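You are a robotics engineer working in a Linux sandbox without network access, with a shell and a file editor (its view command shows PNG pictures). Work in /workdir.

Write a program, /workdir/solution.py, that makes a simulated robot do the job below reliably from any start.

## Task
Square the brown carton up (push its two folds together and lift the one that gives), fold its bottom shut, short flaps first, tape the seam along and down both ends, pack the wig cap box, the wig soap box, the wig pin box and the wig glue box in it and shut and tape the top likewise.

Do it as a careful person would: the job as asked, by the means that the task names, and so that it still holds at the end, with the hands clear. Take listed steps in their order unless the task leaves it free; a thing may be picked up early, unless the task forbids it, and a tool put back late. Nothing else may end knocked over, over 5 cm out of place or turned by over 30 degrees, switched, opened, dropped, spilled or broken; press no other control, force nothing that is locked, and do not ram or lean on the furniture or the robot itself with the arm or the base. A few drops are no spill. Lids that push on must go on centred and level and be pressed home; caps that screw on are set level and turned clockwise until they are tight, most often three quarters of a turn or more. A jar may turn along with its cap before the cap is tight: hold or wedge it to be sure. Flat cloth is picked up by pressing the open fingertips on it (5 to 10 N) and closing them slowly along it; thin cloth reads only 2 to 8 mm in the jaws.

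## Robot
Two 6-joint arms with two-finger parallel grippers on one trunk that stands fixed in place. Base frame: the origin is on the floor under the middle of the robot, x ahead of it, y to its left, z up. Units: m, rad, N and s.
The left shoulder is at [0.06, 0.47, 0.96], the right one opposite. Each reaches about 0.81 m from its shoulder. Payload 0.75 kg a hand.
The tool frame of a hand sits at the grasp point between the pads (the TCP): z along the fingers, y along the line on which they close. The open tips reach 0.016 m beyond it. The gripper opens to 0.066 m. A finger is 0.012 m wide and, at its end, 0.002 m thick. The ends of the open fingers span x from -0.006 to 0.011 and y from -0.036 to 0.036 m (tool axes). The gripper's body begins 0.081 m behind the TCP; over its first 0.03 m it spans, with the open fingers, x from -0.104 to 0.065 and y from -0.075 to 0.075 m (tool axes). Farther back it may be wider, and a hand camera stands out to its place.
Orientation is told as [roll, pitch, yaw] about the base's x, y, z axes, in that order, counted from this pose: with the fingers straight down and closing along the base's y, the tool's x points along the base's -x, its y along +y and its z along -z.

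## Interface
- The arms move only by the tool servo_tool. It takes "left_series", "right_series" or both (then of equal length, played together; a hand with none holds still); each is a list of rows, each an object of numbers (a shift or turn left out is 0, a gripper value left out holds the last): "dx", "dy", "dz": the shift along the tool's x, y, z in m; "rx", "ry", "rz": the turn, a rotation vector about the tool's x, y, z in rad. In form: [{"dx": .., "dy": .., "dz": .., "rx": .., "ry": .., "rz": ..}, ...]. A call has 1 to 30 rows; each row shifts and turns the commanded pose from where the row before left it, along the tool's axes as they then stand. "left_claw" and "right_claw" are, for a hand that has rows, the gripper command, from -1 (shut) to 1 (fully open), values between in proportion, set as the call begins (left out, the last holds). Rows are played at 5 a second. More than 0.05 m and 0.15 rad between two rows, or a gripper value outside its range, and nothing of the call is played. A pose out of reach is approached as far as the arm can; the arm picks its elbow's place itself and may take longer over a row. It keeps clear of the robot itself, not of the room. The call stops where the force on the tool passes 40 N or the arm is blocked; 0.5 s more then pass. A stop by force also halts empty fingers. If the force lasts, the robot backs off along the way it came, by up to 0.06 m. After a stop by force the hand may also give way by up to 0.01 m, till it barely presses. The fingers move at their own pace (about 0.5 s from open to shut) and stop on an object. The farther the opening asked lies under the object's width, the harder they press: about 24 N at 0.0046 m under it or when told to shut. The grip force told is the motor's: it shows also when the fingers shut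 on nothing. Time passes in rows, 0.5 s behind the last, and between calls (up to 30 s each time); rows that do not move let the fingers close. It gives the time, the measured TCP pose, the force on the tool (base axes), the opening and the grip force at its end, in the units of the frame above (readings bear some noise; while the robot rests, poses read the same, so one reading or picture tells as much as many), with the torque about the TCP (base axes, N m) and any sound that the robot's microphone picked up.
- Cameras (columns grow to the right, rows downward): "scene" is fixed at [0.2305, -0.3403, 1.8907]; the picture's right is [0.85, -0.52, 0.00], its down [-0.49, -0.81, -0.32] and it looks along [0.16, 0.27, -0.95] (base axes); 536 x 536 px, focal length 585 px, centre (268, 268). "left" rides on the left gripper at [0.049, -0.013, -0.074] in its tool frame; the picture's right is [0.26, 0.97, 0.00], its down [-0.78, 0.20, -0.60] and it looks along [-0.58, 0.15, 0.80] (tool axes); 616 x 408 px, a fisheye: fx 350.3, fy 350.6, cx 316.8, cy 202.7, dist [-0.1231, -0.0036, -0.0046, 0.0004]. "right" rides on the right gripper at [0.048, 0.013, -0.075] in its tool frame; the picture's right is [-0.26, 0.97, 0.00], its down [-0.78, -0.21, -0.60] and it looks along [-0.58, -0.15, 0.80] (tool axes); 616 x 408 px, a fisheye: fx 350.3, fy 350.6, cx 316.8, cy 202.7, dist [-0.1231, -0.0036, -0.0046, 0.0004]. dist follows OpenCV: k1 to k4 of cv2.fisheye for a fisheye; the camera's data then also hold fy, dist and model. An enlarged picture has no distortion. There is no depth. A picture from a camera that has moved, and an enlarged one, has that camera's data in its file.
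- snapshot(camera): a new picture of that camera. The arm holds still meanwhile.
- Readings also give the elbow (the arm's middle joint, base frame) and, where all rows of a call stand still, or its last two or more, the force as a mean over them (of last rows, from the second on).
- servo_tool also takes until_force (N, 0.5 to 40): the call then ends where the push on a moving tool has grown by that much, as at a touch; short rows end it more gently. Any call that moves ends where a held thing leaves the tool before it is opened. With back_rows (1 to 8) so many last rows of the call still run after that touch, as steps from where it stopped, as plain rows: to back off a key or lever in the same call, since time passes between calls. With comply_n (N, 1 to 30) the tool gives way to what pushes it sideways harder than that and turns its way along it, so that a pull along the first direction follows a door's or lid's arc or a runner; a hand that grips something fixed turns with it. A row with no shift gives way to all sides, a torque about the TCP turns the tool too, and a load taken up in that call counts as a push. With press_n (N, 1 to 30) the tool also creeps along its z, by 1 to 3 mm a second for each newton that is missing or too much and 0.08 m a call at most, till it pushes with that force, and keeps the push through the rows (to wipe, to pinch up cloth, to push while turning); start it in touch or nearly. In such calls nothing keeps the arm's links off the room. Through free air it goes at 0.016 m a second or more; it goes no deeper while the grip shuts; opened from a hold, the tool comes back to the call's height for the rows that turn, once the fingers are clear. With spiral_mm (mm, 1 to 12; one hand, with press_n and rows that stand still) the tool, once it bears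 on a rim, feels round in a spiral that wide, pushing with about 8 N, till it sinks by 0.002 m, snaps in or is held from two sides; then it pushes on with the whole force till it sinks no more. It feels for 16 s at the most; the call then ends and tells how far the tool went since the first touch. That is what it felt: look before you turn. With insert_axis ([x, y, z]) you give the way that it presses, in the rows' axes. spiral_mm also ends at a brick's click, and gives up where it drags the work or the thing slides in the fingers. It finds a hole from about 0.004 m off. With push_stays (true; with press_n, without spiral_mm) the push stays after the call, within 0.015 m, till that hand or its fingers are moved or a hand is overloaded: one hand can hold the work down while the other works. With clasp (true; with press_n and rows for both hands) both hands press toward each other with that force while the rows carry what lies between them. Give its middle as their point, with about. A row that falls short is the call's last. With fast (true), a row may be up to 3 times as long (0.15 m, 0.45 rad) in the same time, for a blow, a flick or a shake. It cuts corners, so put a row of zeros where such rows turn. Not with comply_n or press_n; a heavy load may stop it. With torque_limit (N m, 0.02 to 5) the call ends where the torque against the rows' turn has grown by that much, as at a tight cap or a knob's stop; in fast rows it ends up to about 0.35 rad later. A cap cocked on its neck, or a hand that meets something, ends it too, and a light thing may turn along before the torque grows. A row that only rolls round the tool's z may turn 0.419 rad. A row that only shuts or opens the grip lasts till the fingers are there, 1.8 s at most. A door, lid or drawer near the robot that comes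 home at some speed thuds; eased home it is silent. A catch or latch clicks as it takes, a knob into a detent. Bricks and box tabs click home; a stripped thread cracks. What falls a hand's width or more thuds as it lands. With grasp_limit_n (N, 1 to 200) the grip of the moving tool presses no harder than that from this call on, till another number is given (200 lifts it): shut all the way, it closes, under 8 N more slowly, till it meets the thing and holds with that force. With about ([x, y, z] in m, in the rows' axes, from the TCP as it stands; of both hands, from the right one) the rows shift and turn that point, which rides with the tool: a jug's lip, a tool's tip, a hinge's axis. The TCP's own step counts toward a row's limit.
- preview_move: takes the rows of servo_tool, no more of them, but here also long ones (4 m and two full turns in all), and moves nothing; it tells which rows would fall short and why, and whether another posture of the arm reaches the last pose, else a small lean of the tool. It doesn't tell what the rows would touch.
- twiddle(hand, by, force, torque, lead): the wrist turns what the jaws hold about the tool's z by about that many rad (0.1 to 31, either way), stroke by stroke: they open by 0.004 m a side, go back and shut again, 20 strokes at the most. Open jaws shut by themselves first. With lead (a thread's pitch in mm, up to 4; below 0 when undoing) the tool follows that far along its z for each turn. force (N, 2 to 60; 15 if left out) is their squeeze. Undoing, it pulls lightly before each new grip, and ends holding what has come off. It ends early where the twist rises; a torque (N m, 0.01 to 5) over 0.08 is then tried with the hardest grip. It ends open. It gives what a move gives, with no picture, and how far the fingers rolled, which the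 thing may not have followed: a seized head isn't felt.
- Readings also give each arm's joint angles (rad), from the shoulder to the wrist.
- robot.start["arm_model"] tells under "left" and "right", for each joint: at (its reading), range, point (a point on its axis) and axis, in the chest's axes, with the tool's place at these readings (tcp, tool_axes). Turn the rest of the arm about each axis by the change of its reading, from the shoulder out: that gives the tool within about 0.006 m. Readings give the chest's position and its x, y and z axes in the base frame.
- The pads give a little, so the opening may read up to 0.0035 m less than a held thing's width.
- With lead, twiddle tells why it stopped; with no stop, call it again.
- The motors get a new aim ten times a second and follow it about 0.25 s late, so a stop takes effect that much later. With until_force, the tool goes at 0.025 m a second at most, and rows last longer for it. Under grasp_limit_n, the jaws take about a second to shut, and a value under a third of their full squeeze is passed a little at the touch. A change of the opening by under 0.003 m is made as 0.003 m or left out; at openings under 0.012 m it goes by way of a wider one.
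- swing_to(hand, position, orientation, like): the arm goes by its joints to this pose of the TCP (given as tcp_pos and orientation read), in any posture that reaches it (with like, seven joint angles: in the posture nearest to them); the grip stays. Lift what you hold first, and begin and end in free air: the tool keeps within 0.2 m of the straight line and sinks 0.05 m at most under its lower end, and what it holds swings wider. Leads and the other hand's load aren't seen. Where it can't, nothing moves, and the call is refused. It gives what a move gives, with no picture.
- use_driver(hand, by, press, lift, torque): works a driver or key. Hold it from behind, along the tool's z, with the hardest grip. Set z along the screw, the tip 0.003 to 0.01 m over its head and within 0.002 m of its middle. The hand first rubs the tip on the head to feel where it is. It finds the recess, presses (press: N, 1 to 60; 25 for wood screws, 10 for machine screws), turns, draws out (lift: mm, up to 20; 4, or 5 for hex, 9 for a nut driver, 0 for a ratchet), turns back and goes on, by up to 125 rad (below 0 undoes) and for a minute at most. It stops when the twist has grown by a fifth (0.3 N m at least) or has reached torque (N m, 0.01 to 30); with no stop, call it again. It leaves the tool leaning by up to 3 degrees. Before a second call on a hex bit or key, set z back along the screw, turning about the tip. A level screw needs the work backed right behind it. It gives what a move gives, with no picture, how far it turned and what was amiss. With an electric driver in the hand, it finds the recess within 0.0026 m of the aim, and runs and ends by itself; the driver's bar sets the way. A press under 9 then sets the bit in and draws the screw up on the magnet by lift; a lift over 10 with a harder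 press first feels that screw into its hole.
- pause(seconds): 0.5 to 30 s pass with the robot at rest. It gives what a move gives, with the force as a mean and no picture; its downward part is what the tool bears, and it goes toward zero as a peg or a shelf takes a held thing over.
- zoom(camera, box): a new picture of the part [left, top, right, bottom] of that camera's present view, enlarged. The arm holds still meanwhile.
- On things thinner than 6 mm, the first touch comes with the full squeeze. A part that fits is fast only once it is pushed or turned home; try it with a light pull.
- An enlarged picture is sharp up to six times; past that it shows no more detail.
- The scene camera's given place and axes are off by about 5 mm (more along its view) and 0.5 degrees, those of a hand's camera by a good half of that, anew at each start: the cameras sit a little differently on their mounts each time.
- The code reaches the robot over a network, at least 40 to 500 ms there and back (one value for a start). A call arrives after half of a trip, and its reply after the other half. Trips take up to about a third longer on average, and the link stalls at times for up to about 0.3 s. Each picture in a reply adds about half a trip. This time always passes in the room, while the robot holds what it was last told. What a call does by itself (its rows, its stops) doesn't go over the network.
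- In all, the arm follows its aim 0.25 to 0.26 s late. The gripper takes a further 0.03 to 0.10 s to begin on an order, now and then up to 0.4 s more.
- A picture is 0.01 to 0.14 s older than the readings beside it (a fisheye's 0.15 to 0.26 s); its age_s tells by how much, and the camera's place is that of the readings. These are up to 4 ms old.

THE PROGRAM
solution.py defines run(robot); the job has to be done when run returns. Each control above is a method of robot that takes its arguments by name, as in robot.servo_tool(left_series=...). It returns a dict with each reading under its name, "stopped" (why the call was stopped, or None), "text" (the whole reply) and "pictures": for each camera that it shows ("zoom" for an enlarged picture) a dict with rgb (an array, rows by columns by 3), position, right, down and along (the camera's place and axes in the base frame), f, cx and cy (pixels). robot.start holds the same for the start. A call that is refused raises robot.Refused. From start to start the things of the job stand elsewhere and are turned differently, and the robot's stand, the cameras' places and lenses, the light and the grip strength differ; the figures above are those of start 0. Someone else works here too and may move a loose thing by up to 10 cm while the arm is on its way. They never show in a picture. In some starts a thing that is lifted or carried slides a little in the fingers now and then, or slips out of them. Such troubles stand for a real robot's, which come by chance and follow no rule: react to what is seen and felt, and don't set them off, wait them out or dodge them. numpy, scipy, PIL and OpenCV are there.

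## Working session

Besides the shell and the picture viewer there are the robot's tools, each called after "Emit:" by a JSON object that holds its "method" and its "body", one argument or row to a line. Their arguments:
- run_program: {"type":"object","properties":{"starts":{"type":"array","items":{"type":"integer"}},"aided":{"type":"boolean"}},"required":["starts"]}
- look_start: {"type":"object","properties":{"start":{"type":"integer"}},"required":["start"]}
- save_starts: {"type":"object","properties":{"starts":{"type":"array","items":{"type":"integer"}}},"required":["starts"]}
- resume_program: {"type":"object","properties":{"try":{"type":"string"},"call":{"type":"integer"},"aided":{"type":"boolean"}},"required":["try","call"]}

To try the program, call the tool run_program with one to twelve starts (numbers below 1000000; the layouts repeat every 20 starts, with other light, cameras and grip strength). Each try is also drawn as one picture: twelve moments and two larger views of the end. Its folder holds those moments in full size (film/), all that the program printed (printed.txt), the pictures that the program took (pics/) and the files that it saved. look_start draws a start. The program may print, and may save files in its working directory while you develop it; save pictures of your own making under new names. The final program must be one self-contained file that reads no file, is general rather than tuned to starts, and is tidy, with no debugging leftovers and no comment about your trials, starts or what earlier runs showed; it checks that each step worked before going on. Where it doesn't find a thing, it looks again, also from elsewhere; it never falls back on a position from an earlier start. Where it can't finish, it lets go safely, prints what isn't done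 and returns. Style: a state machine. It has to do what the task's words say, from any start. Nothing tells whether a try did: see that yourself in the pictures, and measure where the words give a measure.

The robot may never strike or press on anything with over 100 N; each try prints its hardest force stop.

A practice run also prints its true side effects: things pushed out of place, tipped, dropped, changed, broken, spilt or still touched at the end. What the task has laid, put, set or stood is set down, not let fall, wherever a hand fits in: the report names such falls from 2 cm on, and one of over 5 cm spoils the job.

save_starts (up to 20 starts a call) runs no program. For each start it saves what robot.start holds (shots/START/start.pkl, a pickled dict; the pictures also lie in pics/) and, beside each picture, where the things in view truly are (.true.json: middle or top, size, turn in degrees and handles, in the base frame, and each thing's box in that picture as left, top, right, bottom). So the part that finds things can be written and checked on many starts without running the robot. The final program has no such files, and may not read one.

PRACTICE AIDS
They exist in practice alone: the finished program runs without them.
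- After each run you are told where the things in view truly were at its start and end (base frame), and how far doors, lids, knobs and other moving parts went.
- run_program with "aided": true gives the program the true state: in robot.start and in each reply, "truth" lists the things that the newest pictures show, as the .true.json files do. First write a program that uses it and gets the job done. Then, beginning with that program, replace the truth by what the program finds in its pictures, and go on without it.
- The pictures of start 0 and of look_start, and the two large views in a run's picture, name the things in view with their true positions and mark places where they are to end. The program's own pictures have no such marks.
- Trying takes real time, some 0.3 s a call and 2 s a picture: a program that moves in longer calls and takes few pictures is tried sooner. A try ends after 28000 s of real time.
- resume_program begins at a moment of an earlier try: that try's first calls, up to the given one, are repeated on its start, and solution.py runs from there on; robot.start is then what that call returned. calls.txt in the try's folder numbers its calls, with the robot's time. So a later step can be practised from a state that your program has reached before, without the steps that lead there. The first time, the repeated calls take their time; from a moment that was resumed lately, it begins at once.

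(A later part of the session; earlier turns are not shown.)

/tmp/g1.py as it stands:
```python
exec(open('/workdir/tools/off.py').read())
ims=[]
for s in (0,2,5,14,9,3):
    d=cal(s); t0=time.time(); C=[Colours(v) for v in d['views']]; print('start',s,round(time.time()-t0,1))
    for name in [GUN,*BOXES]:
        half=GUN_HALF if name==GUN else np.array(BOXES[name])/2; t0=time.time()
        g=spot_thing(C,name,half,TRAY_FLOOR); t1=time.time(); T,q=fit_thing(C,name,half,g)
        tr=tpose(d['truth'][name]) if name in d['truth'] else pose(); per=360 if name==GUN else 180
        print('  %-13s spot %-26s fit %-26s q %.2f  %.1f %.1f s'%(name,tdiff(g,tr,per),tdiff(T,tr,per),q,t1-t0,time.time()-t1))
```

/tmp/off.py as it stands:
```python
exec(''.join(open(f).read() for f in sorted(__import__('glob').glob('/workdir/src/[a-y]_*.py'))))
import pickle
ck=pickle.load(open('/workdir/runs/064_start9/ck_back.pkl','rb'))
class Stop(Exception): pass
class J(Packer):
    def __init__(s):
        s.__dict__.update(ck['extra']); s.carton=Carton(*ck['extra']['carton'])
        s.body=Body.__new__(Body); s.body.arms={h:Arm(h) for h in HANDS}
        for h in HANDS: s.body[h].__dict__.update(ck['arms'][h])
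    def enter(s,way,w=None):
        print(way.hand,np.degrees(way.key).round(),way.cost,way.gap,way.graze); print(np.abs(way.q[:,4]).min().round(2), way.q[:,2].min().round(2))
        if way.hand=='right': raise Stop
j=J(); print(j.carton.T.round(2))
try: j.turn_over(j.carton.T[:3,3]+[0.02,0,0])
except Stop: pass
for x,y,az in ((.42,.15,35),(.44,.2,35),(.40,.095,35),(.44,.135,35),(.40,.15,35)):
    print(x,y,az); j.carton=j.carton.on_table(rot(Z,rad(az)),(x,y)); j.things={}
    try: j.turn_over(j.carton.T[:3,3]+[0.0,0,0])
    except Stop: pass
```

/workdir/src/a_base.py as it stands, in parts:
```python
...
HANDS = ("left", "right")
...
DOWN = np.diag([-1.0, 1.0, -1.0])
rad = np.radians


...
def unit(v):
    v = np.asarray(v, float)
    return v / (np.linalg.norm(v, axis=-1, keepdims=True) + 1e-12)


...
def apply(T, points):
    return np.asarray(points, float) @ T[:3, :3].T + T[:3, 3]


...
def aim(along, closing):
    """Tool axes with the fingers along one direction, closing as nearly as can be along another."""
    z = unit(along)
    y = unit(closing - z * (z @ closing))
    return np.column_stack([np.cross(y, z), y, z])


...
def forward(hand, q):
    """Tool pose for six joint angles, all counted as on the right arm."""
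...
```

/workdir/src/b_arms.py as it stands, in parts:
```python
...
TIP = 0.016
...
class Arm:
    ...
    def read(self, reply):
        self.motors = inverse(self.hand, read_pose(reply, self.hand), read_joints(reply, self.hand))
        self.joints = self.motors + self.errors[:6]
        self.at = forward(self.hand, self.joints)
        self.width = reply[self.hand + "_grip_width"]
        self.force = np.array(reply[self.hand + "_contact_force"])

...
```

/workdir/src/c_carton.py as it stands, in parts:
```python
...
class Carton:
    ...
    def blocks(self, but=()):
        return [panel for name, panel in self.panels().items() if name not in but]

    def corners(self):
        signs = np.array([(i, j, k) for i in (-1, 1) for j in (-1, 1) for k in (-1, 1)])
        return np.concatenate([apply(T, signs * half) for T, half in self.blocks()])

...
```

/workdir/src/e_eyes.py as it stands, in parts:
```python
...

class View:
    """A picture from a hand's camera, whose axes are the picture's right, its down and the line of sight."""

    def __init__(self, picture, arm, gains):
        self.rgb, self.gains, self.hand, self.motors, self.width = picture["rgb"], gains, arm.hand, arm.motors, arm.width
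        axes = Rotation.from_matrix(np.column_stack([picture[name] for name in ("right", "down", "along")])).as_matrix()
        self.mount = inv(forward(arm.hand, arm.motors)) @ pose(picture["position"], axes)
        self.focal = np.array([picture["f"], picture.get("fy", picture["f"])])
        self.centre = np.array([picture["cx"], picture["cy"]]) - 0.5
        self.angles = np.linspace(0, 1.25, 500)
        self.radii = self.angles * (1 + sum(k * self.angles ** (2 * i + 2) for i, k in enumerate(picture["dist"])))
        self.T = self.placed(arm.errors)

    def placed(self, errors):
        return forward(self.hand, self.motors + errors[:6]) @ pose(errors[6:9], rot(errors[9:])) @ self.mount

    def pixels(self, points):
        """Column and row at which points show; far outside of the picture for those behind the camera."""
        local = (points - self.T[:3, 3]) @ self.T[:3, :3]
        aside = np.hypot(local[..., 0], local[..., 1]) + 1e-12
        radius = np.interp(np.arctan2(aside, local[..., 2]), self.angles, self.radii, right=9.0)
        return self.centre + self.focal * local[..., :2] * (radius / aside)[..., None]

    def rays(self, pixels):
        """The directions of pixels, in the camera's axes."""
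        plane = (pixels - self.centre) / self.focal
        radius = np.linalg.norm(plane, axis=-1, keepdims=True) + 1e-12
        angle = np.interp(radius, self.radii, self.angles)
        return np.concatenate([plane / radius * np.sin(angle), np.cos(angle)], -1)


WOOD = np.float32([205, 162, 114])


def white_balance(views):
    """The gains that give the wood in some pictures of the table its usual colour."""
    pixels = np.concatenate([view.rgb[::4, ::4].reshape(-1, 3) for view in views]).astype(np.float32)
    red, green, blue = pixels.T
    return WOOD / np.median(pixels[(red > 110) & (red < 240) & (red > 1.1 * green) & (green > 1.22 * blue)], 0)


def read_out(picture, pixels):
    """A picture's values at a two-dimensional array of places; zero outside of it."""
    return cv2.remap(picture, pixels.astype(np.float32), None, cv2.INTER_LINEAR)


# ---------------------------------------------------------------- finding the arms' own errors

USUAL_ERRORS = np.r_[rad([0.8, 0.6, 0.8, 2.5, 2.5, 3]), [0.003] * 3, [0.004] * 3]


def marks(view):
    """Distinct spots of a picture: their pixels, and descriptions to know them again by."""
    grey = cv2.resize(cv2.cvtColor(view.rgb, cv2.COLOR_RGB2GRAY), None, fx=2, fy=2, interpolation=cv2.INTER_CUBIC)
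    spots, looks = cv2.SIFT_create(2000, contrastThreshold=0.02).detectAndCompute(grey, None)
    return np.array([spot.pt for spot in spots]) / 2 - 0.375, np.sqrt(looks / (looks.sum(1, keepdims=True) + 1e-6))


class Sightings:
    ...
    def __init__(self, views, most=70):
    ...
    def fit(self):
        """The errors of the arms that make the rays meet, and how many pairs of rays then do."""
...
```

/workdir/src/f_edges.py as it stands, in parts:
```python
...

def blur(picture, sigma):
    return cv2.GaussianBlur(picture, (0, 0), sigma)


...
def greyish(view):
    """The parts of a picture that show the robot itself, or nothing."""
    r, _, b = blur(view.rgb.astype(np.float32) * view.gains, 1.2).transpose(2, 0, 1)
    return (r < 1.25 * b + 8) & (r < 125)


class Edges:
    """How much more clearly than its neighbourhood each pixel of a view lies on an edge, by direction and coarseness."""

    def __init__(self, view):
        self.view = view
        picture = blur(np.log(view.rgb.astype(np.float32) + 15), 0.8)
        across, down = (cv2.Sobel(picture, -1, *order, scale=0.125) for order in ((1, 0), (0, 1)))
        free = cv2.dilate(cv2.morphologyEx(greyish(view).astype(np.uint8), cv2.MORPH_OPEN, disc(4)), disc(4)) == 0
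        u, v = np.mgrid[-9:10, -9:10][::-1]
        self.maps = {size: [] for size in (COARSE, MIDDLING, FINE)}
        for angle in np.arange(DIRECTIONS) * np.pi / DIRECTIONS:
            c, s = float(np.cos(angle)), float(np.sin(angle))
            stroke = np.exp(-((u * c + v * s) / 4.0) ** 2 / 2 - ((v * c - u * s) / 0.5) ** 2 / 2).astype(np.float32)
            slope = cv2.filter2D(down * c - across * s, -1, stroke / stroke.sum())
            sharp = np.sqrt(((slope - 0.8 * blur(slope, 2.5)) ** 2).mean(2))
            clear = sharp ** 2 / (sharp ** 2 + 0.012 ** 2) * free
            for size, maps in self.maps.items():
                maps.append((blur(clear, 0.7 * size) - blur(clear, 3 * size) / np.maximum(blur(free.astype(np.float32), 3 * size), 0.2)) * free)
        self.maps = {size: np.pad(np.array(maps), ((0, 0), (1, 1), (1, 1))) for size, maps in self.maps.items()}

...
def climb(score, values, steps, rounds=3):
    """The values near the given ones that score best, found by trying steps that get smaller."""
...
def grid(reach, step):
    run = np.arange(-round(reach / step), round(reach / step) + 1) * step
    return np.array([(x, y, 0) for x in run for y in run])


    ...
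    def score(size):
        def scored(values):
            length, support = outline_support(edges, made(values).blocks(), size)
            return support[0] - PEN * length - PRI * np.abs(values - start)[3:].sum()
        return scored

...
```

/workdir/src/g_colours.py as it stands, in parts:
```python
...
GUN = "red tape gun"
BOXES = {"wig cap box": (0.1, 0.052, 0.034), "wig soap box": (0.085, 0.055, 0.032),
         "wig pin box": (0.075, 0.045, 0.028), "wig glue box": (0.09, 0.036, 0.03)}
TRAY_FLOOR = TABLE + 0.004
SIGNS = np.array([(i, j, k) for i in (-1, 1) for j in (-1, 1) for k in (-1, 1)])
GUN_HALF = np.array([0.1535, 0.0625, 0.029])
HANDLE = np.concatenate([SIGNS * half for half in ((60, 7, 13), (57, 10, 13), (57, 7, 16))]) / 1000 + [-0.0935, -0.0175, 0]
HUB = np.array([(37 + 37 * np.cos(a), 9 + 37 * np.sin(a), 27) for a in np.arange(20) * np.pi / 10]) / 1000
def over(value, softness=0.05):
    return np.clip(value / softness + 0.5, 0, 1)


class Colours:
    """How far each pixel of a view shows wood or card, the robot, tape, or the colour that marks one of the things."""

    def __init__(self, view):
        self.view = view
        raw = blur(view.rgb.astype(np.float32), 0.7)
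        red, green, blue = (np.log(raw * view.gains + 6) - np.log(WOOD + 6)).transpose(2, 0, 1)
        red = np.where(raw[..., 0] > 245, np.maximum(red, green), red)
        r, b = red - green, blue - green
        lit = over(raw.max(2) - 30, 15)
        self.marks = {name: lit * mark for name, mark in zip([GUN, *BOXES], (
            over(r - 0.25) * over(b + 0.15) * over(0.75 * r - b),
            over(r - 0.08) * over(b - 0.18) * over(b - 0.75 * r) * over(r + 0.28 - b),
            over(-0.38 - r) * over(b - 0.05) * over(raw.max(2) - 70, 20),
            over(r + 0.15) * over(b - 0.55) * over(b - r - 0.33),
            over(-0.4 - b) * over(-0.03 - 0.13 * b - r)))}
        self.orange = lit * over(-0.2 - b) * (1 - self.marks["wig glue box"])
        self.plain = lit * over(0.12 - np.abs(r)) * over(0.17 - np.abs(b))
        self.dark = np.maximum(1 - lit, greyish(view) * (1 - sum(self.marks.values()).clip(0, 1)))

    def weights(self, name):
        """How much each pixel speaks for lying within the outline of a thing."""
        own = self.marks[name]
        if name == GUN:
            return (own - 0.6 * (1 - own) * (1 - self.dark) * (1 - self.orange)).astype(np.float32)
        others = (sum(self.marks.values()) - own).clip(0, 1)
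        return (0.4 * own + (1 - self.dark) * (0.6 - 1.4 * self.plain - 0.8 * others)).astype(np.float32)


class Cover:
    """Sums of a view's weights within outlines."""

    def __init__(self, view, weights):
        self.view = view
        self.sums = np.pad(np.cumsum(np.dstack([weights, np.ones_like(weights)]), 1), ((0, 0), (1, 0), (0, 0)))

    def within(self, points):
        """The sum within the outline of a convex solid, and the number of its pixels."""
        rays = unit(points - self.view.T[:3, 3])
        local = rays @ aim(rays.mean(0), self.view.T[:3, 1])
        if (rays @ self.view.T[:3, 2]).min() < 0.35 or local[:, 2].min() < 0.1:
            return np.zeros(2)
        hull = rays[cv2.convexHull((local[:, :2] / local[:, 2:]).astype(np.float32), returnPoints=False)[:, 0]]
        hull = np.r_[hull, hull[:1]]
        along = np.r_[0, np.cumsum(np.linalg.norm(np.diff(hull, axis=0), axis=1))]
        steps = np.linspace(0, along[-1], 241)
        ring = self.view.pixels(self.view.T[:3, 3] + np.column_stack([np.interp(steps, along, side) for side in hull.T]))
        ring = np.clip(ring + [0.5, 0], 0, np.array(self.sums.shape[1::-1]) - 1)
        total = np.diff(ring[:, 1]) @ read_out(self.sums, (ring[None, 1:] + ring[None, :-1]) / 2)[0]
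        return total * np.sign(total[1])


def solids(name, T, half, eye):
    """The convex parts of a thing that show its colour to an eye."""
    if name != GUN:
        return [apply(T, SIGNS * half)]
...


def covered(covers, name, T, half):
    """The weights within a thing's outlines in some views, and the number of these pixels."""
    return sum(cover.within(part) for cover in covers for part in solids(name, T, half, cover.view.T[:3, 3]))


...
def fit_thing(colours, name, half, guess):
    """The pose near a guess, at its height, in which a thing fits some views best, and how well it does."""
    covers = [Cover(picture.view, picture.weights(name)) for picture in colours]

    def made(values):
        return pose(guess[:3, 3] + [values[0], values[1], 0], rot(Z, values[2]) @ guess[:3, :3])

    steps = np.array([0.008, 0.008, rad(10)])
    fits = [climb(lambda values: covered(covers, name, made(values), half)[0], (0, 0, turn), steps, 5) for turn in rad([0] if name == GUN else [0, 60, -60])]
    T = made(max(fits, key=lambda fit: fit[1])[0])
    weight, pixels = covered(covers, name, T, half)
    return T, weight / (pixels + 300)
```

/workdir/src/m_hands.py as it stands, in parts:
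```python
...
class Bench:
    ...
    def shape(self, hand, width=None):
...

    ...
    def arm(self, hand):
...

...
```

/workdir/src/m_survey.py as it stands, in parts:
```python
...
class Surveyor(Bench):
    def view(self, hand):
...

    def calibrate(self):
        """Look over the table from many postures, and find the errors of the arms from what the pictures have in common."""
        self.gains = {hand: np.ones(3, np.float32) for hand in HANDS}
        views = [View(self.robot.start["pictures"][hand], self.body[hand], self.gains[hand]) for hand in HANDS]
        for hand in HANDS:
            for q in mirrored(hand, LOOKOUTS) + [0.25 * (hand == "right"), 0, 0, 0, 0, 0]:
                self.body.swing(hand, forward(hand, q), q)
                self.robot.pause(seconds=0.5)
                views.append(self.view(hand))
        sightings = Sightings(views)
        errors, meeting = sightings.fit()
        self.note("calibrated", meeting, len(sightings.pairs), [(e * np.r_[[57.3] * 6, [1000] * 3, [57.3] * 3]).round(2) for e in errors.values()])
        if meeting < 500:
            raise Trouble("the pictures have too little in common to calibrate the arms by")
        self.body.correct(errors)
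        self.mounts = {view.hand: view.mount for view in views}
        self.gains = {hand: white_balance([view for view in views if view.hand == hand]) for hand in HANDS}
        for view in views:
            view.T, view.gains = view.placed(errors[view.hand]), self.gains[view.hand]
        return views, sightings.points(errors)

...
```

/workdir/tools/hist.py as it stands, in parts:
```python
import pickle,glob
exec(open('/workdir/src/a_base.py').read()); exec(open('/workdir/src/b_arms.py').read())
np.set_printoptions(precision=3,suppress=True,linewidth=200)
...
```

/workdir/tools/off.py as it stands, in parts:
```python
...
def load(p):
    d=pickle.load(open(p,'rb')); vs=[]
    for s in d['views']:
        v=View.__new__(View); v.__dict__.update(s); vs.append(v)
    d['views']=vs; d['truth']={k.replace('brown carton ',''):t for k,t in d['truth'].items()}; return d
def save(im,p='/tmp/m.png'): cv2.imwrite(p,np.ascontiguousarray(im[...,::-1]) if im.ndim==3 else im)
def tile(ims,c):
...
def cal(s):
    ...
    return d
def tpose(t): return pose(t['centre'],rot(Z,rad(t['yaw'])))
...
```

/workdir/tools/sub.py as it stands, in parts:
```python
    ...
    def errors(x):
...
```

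```bash
cd /workdir; python3 - <<'E'
p='/workdir/src/g_colours.py'; s=open(p).read()
s=s.replace('''    steps = np.array([0.008, 0.008, rad(10)])
    fits = [climb(lambda values: covered(covers, name, made(values), half)[0], (0, 0, turn), steps, 5) for turn in rad([0] if name == GUN else [0, 60, -60])]
    T = made(max(fits, key=lambda fit: fit[1])[0])
''','''    def score(values):
        return covered(covers, name, made(values), half)[0]

    covers = [cover for cover in covers if covered([cover], name, guess, half)[1] > 100]
    tries = sorted((shift + turn * Z for shift in grid(0.03, 0.015) for turn in rad([0] if name == GUN else range(-60, 91, 30))), key=score)
    T = made(max((climb(score, values, np.array([0.008, 0.008, rad(8)]), 5) for values in tries[-3:]), key=lambda fit: fit[1])[0])
''')
s=s.replace("return sum(cover.within(part) for cover in covers for part in solids(name, T, half, cover.view.T[:3, 3]))","return sum((cover.within(part) for cover in covers for part in solids(name, T, half, cover.view.T[:3, 3])), np.zeros(2))")
s=s.replace("(0.4 * own + (1 - self.dark) * (0.6 - 1.4 * self.plain - 0.8 * others))","(0.6 * own + (1 - self.dark) * (0.4 - 1.1 * self.plain - 0.7 * others))")
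open(p,'w').write(s)
E
python3 /tmp/g1.py | cut -c1-16,48-; python3 - <<'E'
exec(open('/workdir/tools/off.py').read())
def paint(c):
    m=list(c.marks.values()); cols=np.array([(255,0,0),(255,130,200),(0,220,200),(130,0,255),(255,255,0),(255,130,0),(130,110,80),(0,0,0)])
    M=np.dstack(m+[c.orange,c.plain,c.dark]); return np.clip(M@cols+(1-M.sum(2,keepdims=True)).clip(0)*255,0,255).astype(np.uint8)
ims=[]
for s,ids in ((14,(1,13,16)),(0,(11,13,3)),(3,(13,16,5))):
    d=cal(s)
    for i in ids: v=d['views'][i]; ims+=[v.rgb,paint(Colours(v))]
save(cv2.resize(tile(ims,6),None,fx=0.5,fy=0.5,interpolation=cv2.INTER_AREA))
E
```

```text
start 0 0.5
  red tape gun   fit [-0.5  3.   0. ] 1.5       q 0.75  0.2 1.2 s
  wig cap box    fit [5. 3. 0.] 0.0             q 0.41  0.2 0.7 s
  wig soap box   fit [6. 3. 0.] 1.0             q 0.50  0.2 0.7 s
  wig pin box    fit [35.5 11.   0. ] 54.0      q 0.14  0.2 0.8 s
  wig glue box   fit [4.5 5.5 0. ] 0.5          q 0.20  0.2 0.8 s
start 2 0.6
  red tape gun   fit [-10.5   6.    0. ] 1.0    q 0.71  0.2 0.8 s
  wig cap box    fit [-5.   1.5  0. ] 0.5       q 0.37  0.2 0.5 s
  wig soap box   fit [-4.5  3.   0. ] 0.0       q 0.47  0.2 0.7 s
  wig pin box    fit [-4.  4.  0.] 1.5          q 0.31  0.2 0.9 s
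  wig glue box   fit [-6.  4.  0.] 0.0          q 0.28  0.2 0.7 s
start 5 0.5
  red tape gun   fit [1.  2.5 0. ] 0.5          q 0.63  0.3 0.8 s
  wig cap box    fit [2.5 1.  0. ] 0.5          q 0.45  0.2 0.7 s
  wig soap box   fit [4.  0.5 0. ] 0.0          q 0.59  0.2 0.7 s
  wig pin box    fit [3.5 1.5 0. ] 1.5          q 0.26  0.2 0.8 s
  wig glue box   fit [3. 1. 0.] -0.5            q 0.30  0.2 0.7 s
start 14 0.5
  red tape gun   fit [-2.   2.5  0. ] 0.5       q 0.64  0.2 1.1 s
  wig cap box    fit [ 0.  -0.5  0. ] 0.5       q 0.34  0.2 0.7 s
  wig soap box   fit [1.5 0.5 0. ] 0.0          q 0.45  0.2 0.8 s
  wig pin box    fit [10.   2.5  0. ] 20.0      q 0.05  0.2 0.7 s
  wig glue box   fit [-34.  16.   0.] -66.5     q -0.12  0.2 0.7 s
start 9 0.5
  red tape gun   fit [ 1.5 -0.5  0. ] 0.0       q 0.49  0.2 1.0 s
  wig cap box    fit [ 1. -1.  0.] -0.5         q 0.19  0.2 0.6 s
  wig soap box   fit [2.5 0.  0. ] -0.5         q 0.59  0.2 0.7 s
  wig pin box    fit [30. -1.  0.] 2.0          q 0.23  0.2 0.7 s
  wig glue box   fit [ 1.5 -0.5  0. ] -0.5      q 0.36  0.2 0.7 s
start 3 0.5
  red tape gun   fit [-5.5 -2.5  0. ] 0.0       q 0.35  0.2 0.7 s
  wig cap box    fit [-5.5  0.   0. ] 0.0       q 0.29  0.2 0.7 s
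  wig soap box   fit [-5.5 -1.5  0. ] 0.0       q 0.43  0.2 0.7 s
  wig pin box    fit [-5. -1.  0.] 2.0          q 0.30  0.2 0.8 s
  wig glue box   fit [-10.   -2.5   0. ] -1.0   q 0.10  0.2 0.8 s
```

View /tmp/m.png

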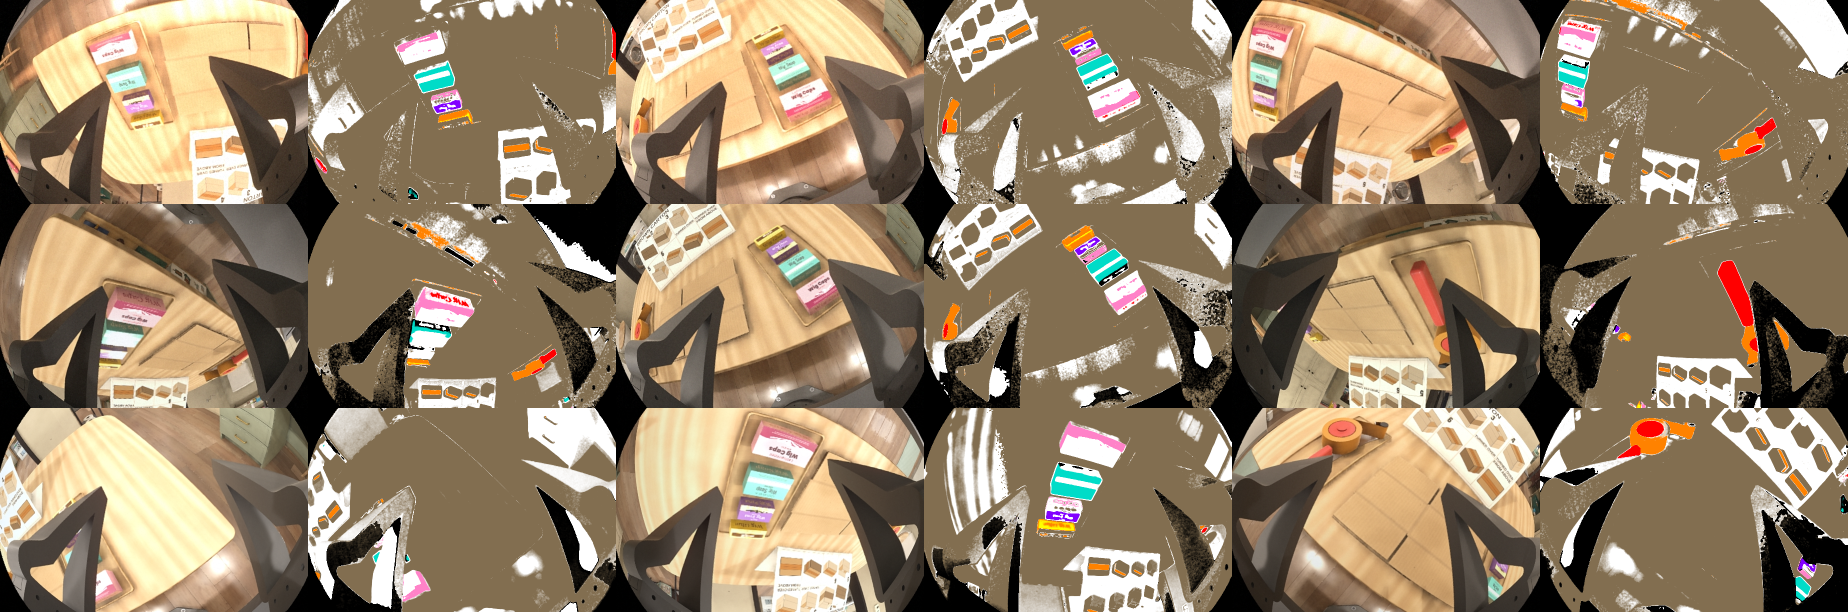

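```bash
cd /workdir; cat > /tmp/f1.py <<'E'
exec(open('/workdir/tools/off.py').read())
F=np.array([(-6,-1,-2),(6,-1,-2),(6,3,-2),(-6,3,-2),(-24,5,72),(24,5,72),(14,20,40),(24,30,58),(-22,34,62),(20,42,80)])/1000
ims=[]
for s in (0,14,3):
    d=cal(s)
    for h in HANDS:
        vs=[v for v in d['views'] if v.hand==h]; im=np.max([v.rgb for v in vs],0); v=vs[1]
        tool=forward(h,v.motors+d['errors'][h][:6])
        for sg in (1,-1):
            P=apply(tool,F*[1,sg,-1]+[0,sg*v.width/2,TIP]); P=np.concatenate([np.linspace(a,b,6) for a in P for b in P]); px=v.pixels(P); px=px[np.abs(px).max(1)<1500]
            cv2.polylines(im,[cv2.convexHull(px.astype(np.int32))],True,(255,0,0),1)
            for i,p in enumerate(v.pixels(apply(tool,F*[1,sg,-1]+[0,sg*v.width/2,TIP]))): cv2.putText(im,str(i),(int(p[0]),int(p[1])),0,0.4,(0,0,255))
        ims.append(im)
save(tile(ims,2))
E
python3 /tmp/f1.py
```

```text
(no output)
```

View /tmp/m.png

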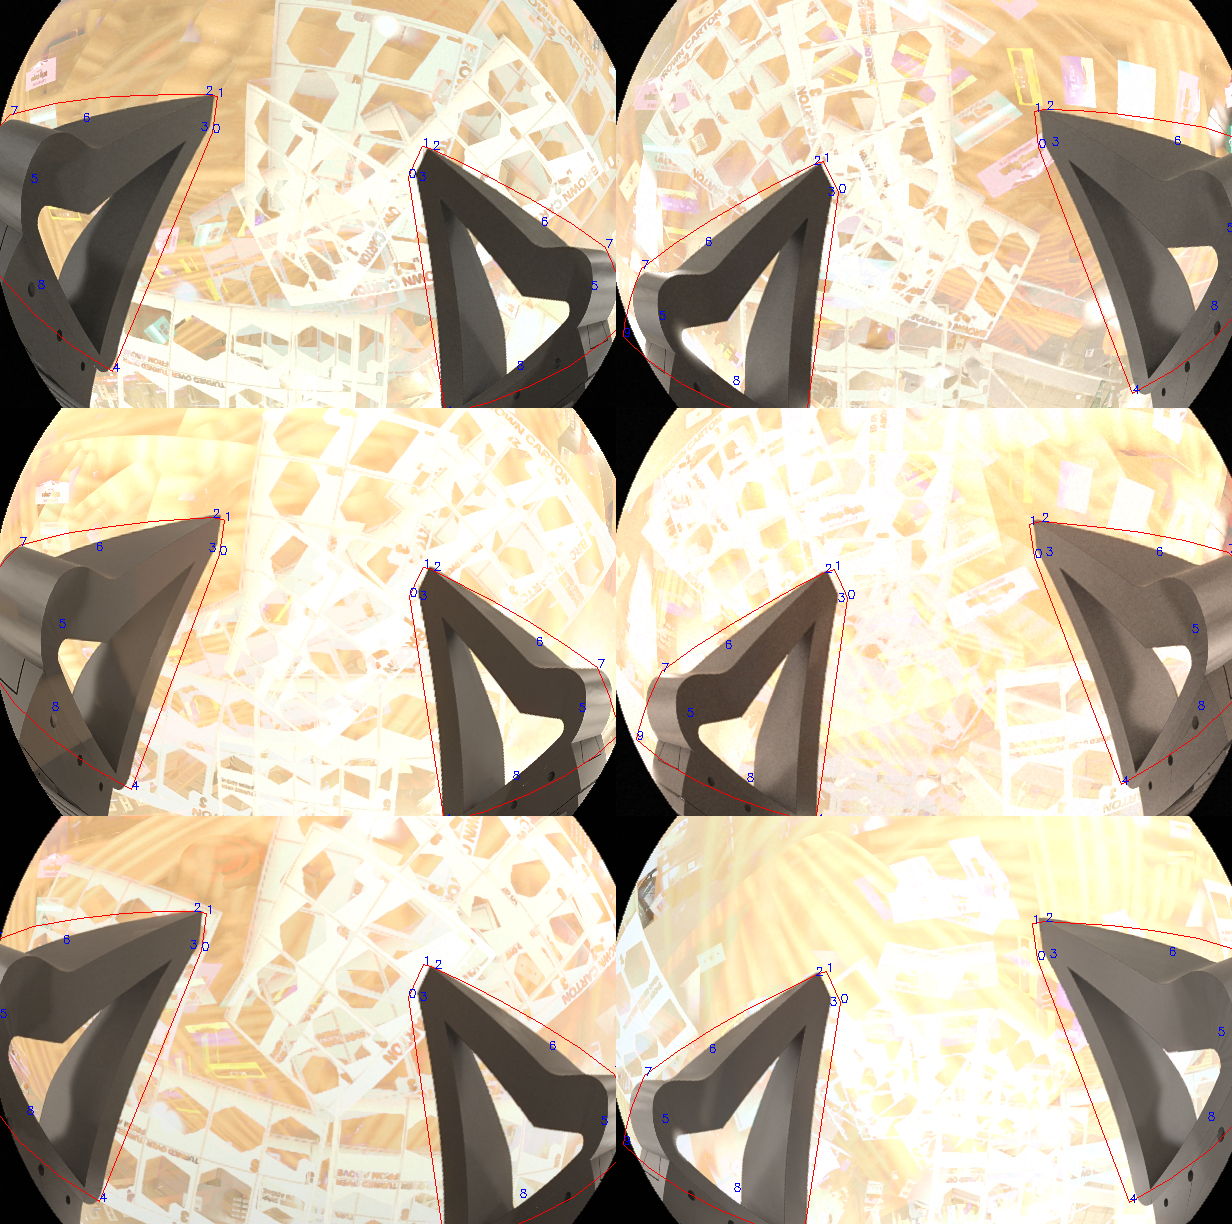

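```bash
cd /workdir; python3 - <<'E'
p='/workdir/src/e_eyes.py'; s=open(p).read()
s=s.replace('''class View:''','''FINGER = np.array([(-6, -1, -2), (6, -1, -2), (6, 3, -2), (-6, 3, -2), (-24, 5, 72), (24, 5, 72), (24, 30, 58), (20, 42, 80),
                   (-30, 9, 100), (-20, 50, 100)]) / 1000


class View:''')
s=s.replace('''        self.T = self.placed(arm.errors)
''','''        self.errors, self.T = arm.errors, self.placed(arm.errors)
''')
s=s.replace('''        return np.concatenate([plane / radius * np.sin(angle), np.cos(angle)], -1)
''','''        return np.concatenate([plane / radius * np.sin(angle), np.cos(angle)], -1)

    def outline(self, points):
        """Pixels all round the outline of a convex solid; none if it reaches too far behind the camera."""
        rays = unit(points - self.T[:3, 3])
        local = rays @ aim(rays.mean(0), self.T[:3, 1])
        if rays.mean(0) @ self.T[:3, 2] < 0.2 or local[:, 2].min() < 0.1:
            return np.zeros((0, 2))
        hull = rays[cv2.convexHull((local[:, :2] / local[:, 2:]).astype(np.float32), returnPoints=False)[:, 0]]
        hull = np.r_[hull, hull[:1]]
        along = np.r_[0, np.cumsum(np.linalg.norm(np.diff(hull, axis=0), axis=1))]
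        steps = np.linspace(0, along[-1], 241)
        return self.pixels(self.T[:3, 3] + np.column_stack([np.interp(steps, along, side) for side in hull.T]))

    def free(self, blocks=()):
        """Which pixels show the room, hidden neither by the hand's own fingers nor by some blocks."""
        mask = np.zeros(self.rgb.shape[:2], np.uint8)
        cv2.circle(mask, self.centre.astype(int), int(0.89 * self.focal[0]), 1, -1)
        tool = forward(self.hand, self.motors + self.errors[:6])
        fingers = [apply(tool, (FINGER + self.width / 2 * Y) * [1, side, -1] + TIP * Z) for side in (1, -1)]
        for solid in fingers + [apply(T, SIGNS * half) for T, half in blocks]:
            ring = self.outline(solid)
            if len(ring):
                cv2.fillPoly(mask, [ring.astype(np.int32)], 0)
        return cv2.erode(mask, disc(3))
''')
s=s.replace("np.interp(np.arctan2(aside, local[..., 2]), self.angles, self.radii, right=9.0)","np.interp(np.arctan2(aside, local[..., 2]), self.angles, self.radii, right=2.0)")
s=s.replace('''WOOD = np.float32([205, 162, 114])
''','''WOOD = np.float32([205, 162, 114])


def blur(picture, sigma):
    return cv2.GaussianBlur(picture, (0, 0), sigma)


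def disc(radius):
    return cv2.getStructuringElement(cv2.MORPH_ELLIPSE, (2 * radius + 1,) * 2)
''')
s=s.replace("view.rgb[::4, ::4].reshape(-1, 3) for view","view.rgb[view.free() > 0][::16] for view")
open(p,'w').write(s)
p='/workdir/src/f_edges.py'; s=open(p).read()
i=s.index('def blur('); j=s.index('class Edges')
s=s[:i]+s[j:]
s=s.replace("def __init__(self, view):","def __init__(self, view, hidden=()):")
s=s.replace("free = cv2.dilate(cv2.morphologyEx(greyish(view).astype(np.uint8), cv2.MORPH_OPEN, disc(4)), disc(4)) == 0","free = view.free(hidden) > 0")
open(p,'w').write(s)
p='/workdir/src/a_base.py'; s=open(p).read()
s=s.replace("rad = np.radians\n","SIGNS = np.array([(i, j, k) for i in (-1, 1) for j in (-1, 1) for k in (-1, 1)])\nrad = np.radians\n")
open(p,'w').write(s)
p='/workdir/src/c_carton.py'; s=open(p).read()
s=s.replace("        signs = np.array([(i, j, k) for i in (-1, 1) for j in (-1, 1) for k in (-1, 1)])\n","").replace("signs * half","SIGNS * half")
open(p,'w').write(s)
p='/workdir/src/m_survey.py'; s=open(p).read()
s=s.replace("view.T, view.gains = view.placed(errors[view.hand]), self.gains[view.hand]","view.errors, view.T, view.gains = errors[view.hand], view.placed(errors[view.hand]), self.gains[view.hand]")
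open(p,'w').write(s)
p='/workdir/src/g_colours.py'; s=open(p).read()
s=s.replace("SIGNS = np.array([(i, j, k) for i in (-1, 1) for j in (-1, 1) for k in (-1, 1)])\n","")
i=s.index('        rays = unit(points - self.view.T'); j=s.index('        ring = np.clip(ring')
s=s[:i]+'''        ring = self.view.outline(points)
        if not len(ring):
            return np.zeros(2)
'''+s[j:]
s=s.replace("def __init__(self, view):\n        self.view = view\n        raw","def __init__(self, view, hidden=()):\n        self.view, self.free = view, view.free(hidden).astype(np.float32)\n        raw")
s=s.replace("lit = over(raw.max(2) - 30, 15)","lit = over(raw.max(2) - 30, 15) * self.free")
s=s.replace("self.dark = np.maximum(1 - lit, greyish(view) * (1 - sum(self.marks.values()).clip(0, 1)))","self.dark = np.maximum(1 - lit, over(100 - raw.max(2), 30) * over(b - 0.12) * (1 - sum(self.marks.values()).clip(0, 1)))\n        self.rb = r, b")
s=s.replace('''    def __init__(self, view, weights):
        self.view = view
        self.sums = np.pad(np.cumsum(np.dstack([weights, np.ones_like(weights)]), 1), ((0, 0), (1, 0), (0, 0)))''','''    def __init__(self, picture, name):
        self.view = picture.view
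        self.sums = np.pad(np.cumsum(np.dstack([picture.weights(name), picture.free]), 1), ((0, 0), (1, 0), (0, 0)))''')
s=s.replace("Cover(picture.view, picture.weights(name))","Cover(picture, name)")
s=s.replace("return total * np.sign(total[1])","return total * np.sign(np.diff(ring[:, 1]) @ (ring[1:, 0] + ring[:-1, 0]))")
open(p,'w').write(s)
p='/workdir/tools/off.py'; s=open(p).read()
s=s.replace("v.__dict__.update(s); vs.append(v)","v.errors=d['errors'][s['hand']]; v.__dict__.update(s); vs.append(v)")
open(p,'w').write(s)
E
cat > /tmp/g3.py <<'E'
exec(open('/workdir/tools/off.py').read())
im=np.full((620,1500,3),255,np.uint8)
for col,s in enumerate((0,2,5,14,9,3)):
    d=cal(s); C=[Colours(v) for v in d['views']]
    G=fit_thing(C,GUN,GUN_HALF,tpose(d['truth'][GUN]))[0]; B=tpose(d['truth']['wig glue box']); B[:2,3]+=(fit_thing(C,'wig soap box',np.array(BOXES['wig soap box'])/2,tpose(d['truth']['wig soap box']))[0]-tpose(d['truth']['wig soap box']))[:2,3]
    rng=np.random.default_rng(0); a=rng.uniform(0,6.3,200)
    sets=[(apply(G,np.c_[.037+.046*np.cos(a),.009+.046*np.sin(a),a*0+.024]),(255,100,0)),(apply(B,rng.uniform(-1,1,(200,3))*[.04,.014,0]+[0,0,.015]),(0,150,0)),(apply(B,rng.uniform(-1,1,(100,3))*[.04,.014,0.01]),(0,0,255))]
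    for c in C:
        for P,colr in sets:
            px=c.view.pixels(P)[None]; f=read_out(c.free,px)[0]>0.9
            for r,b in zip(*[read_out(x.astype(np.float32),px)[0][f] for x in c.rb]): cv2.circle(im,(int(col*250+125+r*250),int(200-b*250)),0,colr)
    for t in np.arange(-1.5,0.8,.25): cv2.line(im,(col*250,int(200-t*250)),(col*250+(250 if t==0 else 8),int(200-t*250)),(0,0,0))
    cv2.line(im,(col*250+125,0),(col*250+125,620),(0,0,0))
    cv2.line(im,(int(col*250+125+(-.03+.052)*250),300),(int(col*250+125+(-.03+.195)*250),575),(150,0,150))
save(im)
E
python3 /tmp/g3.py
```

```text
(no output)
```

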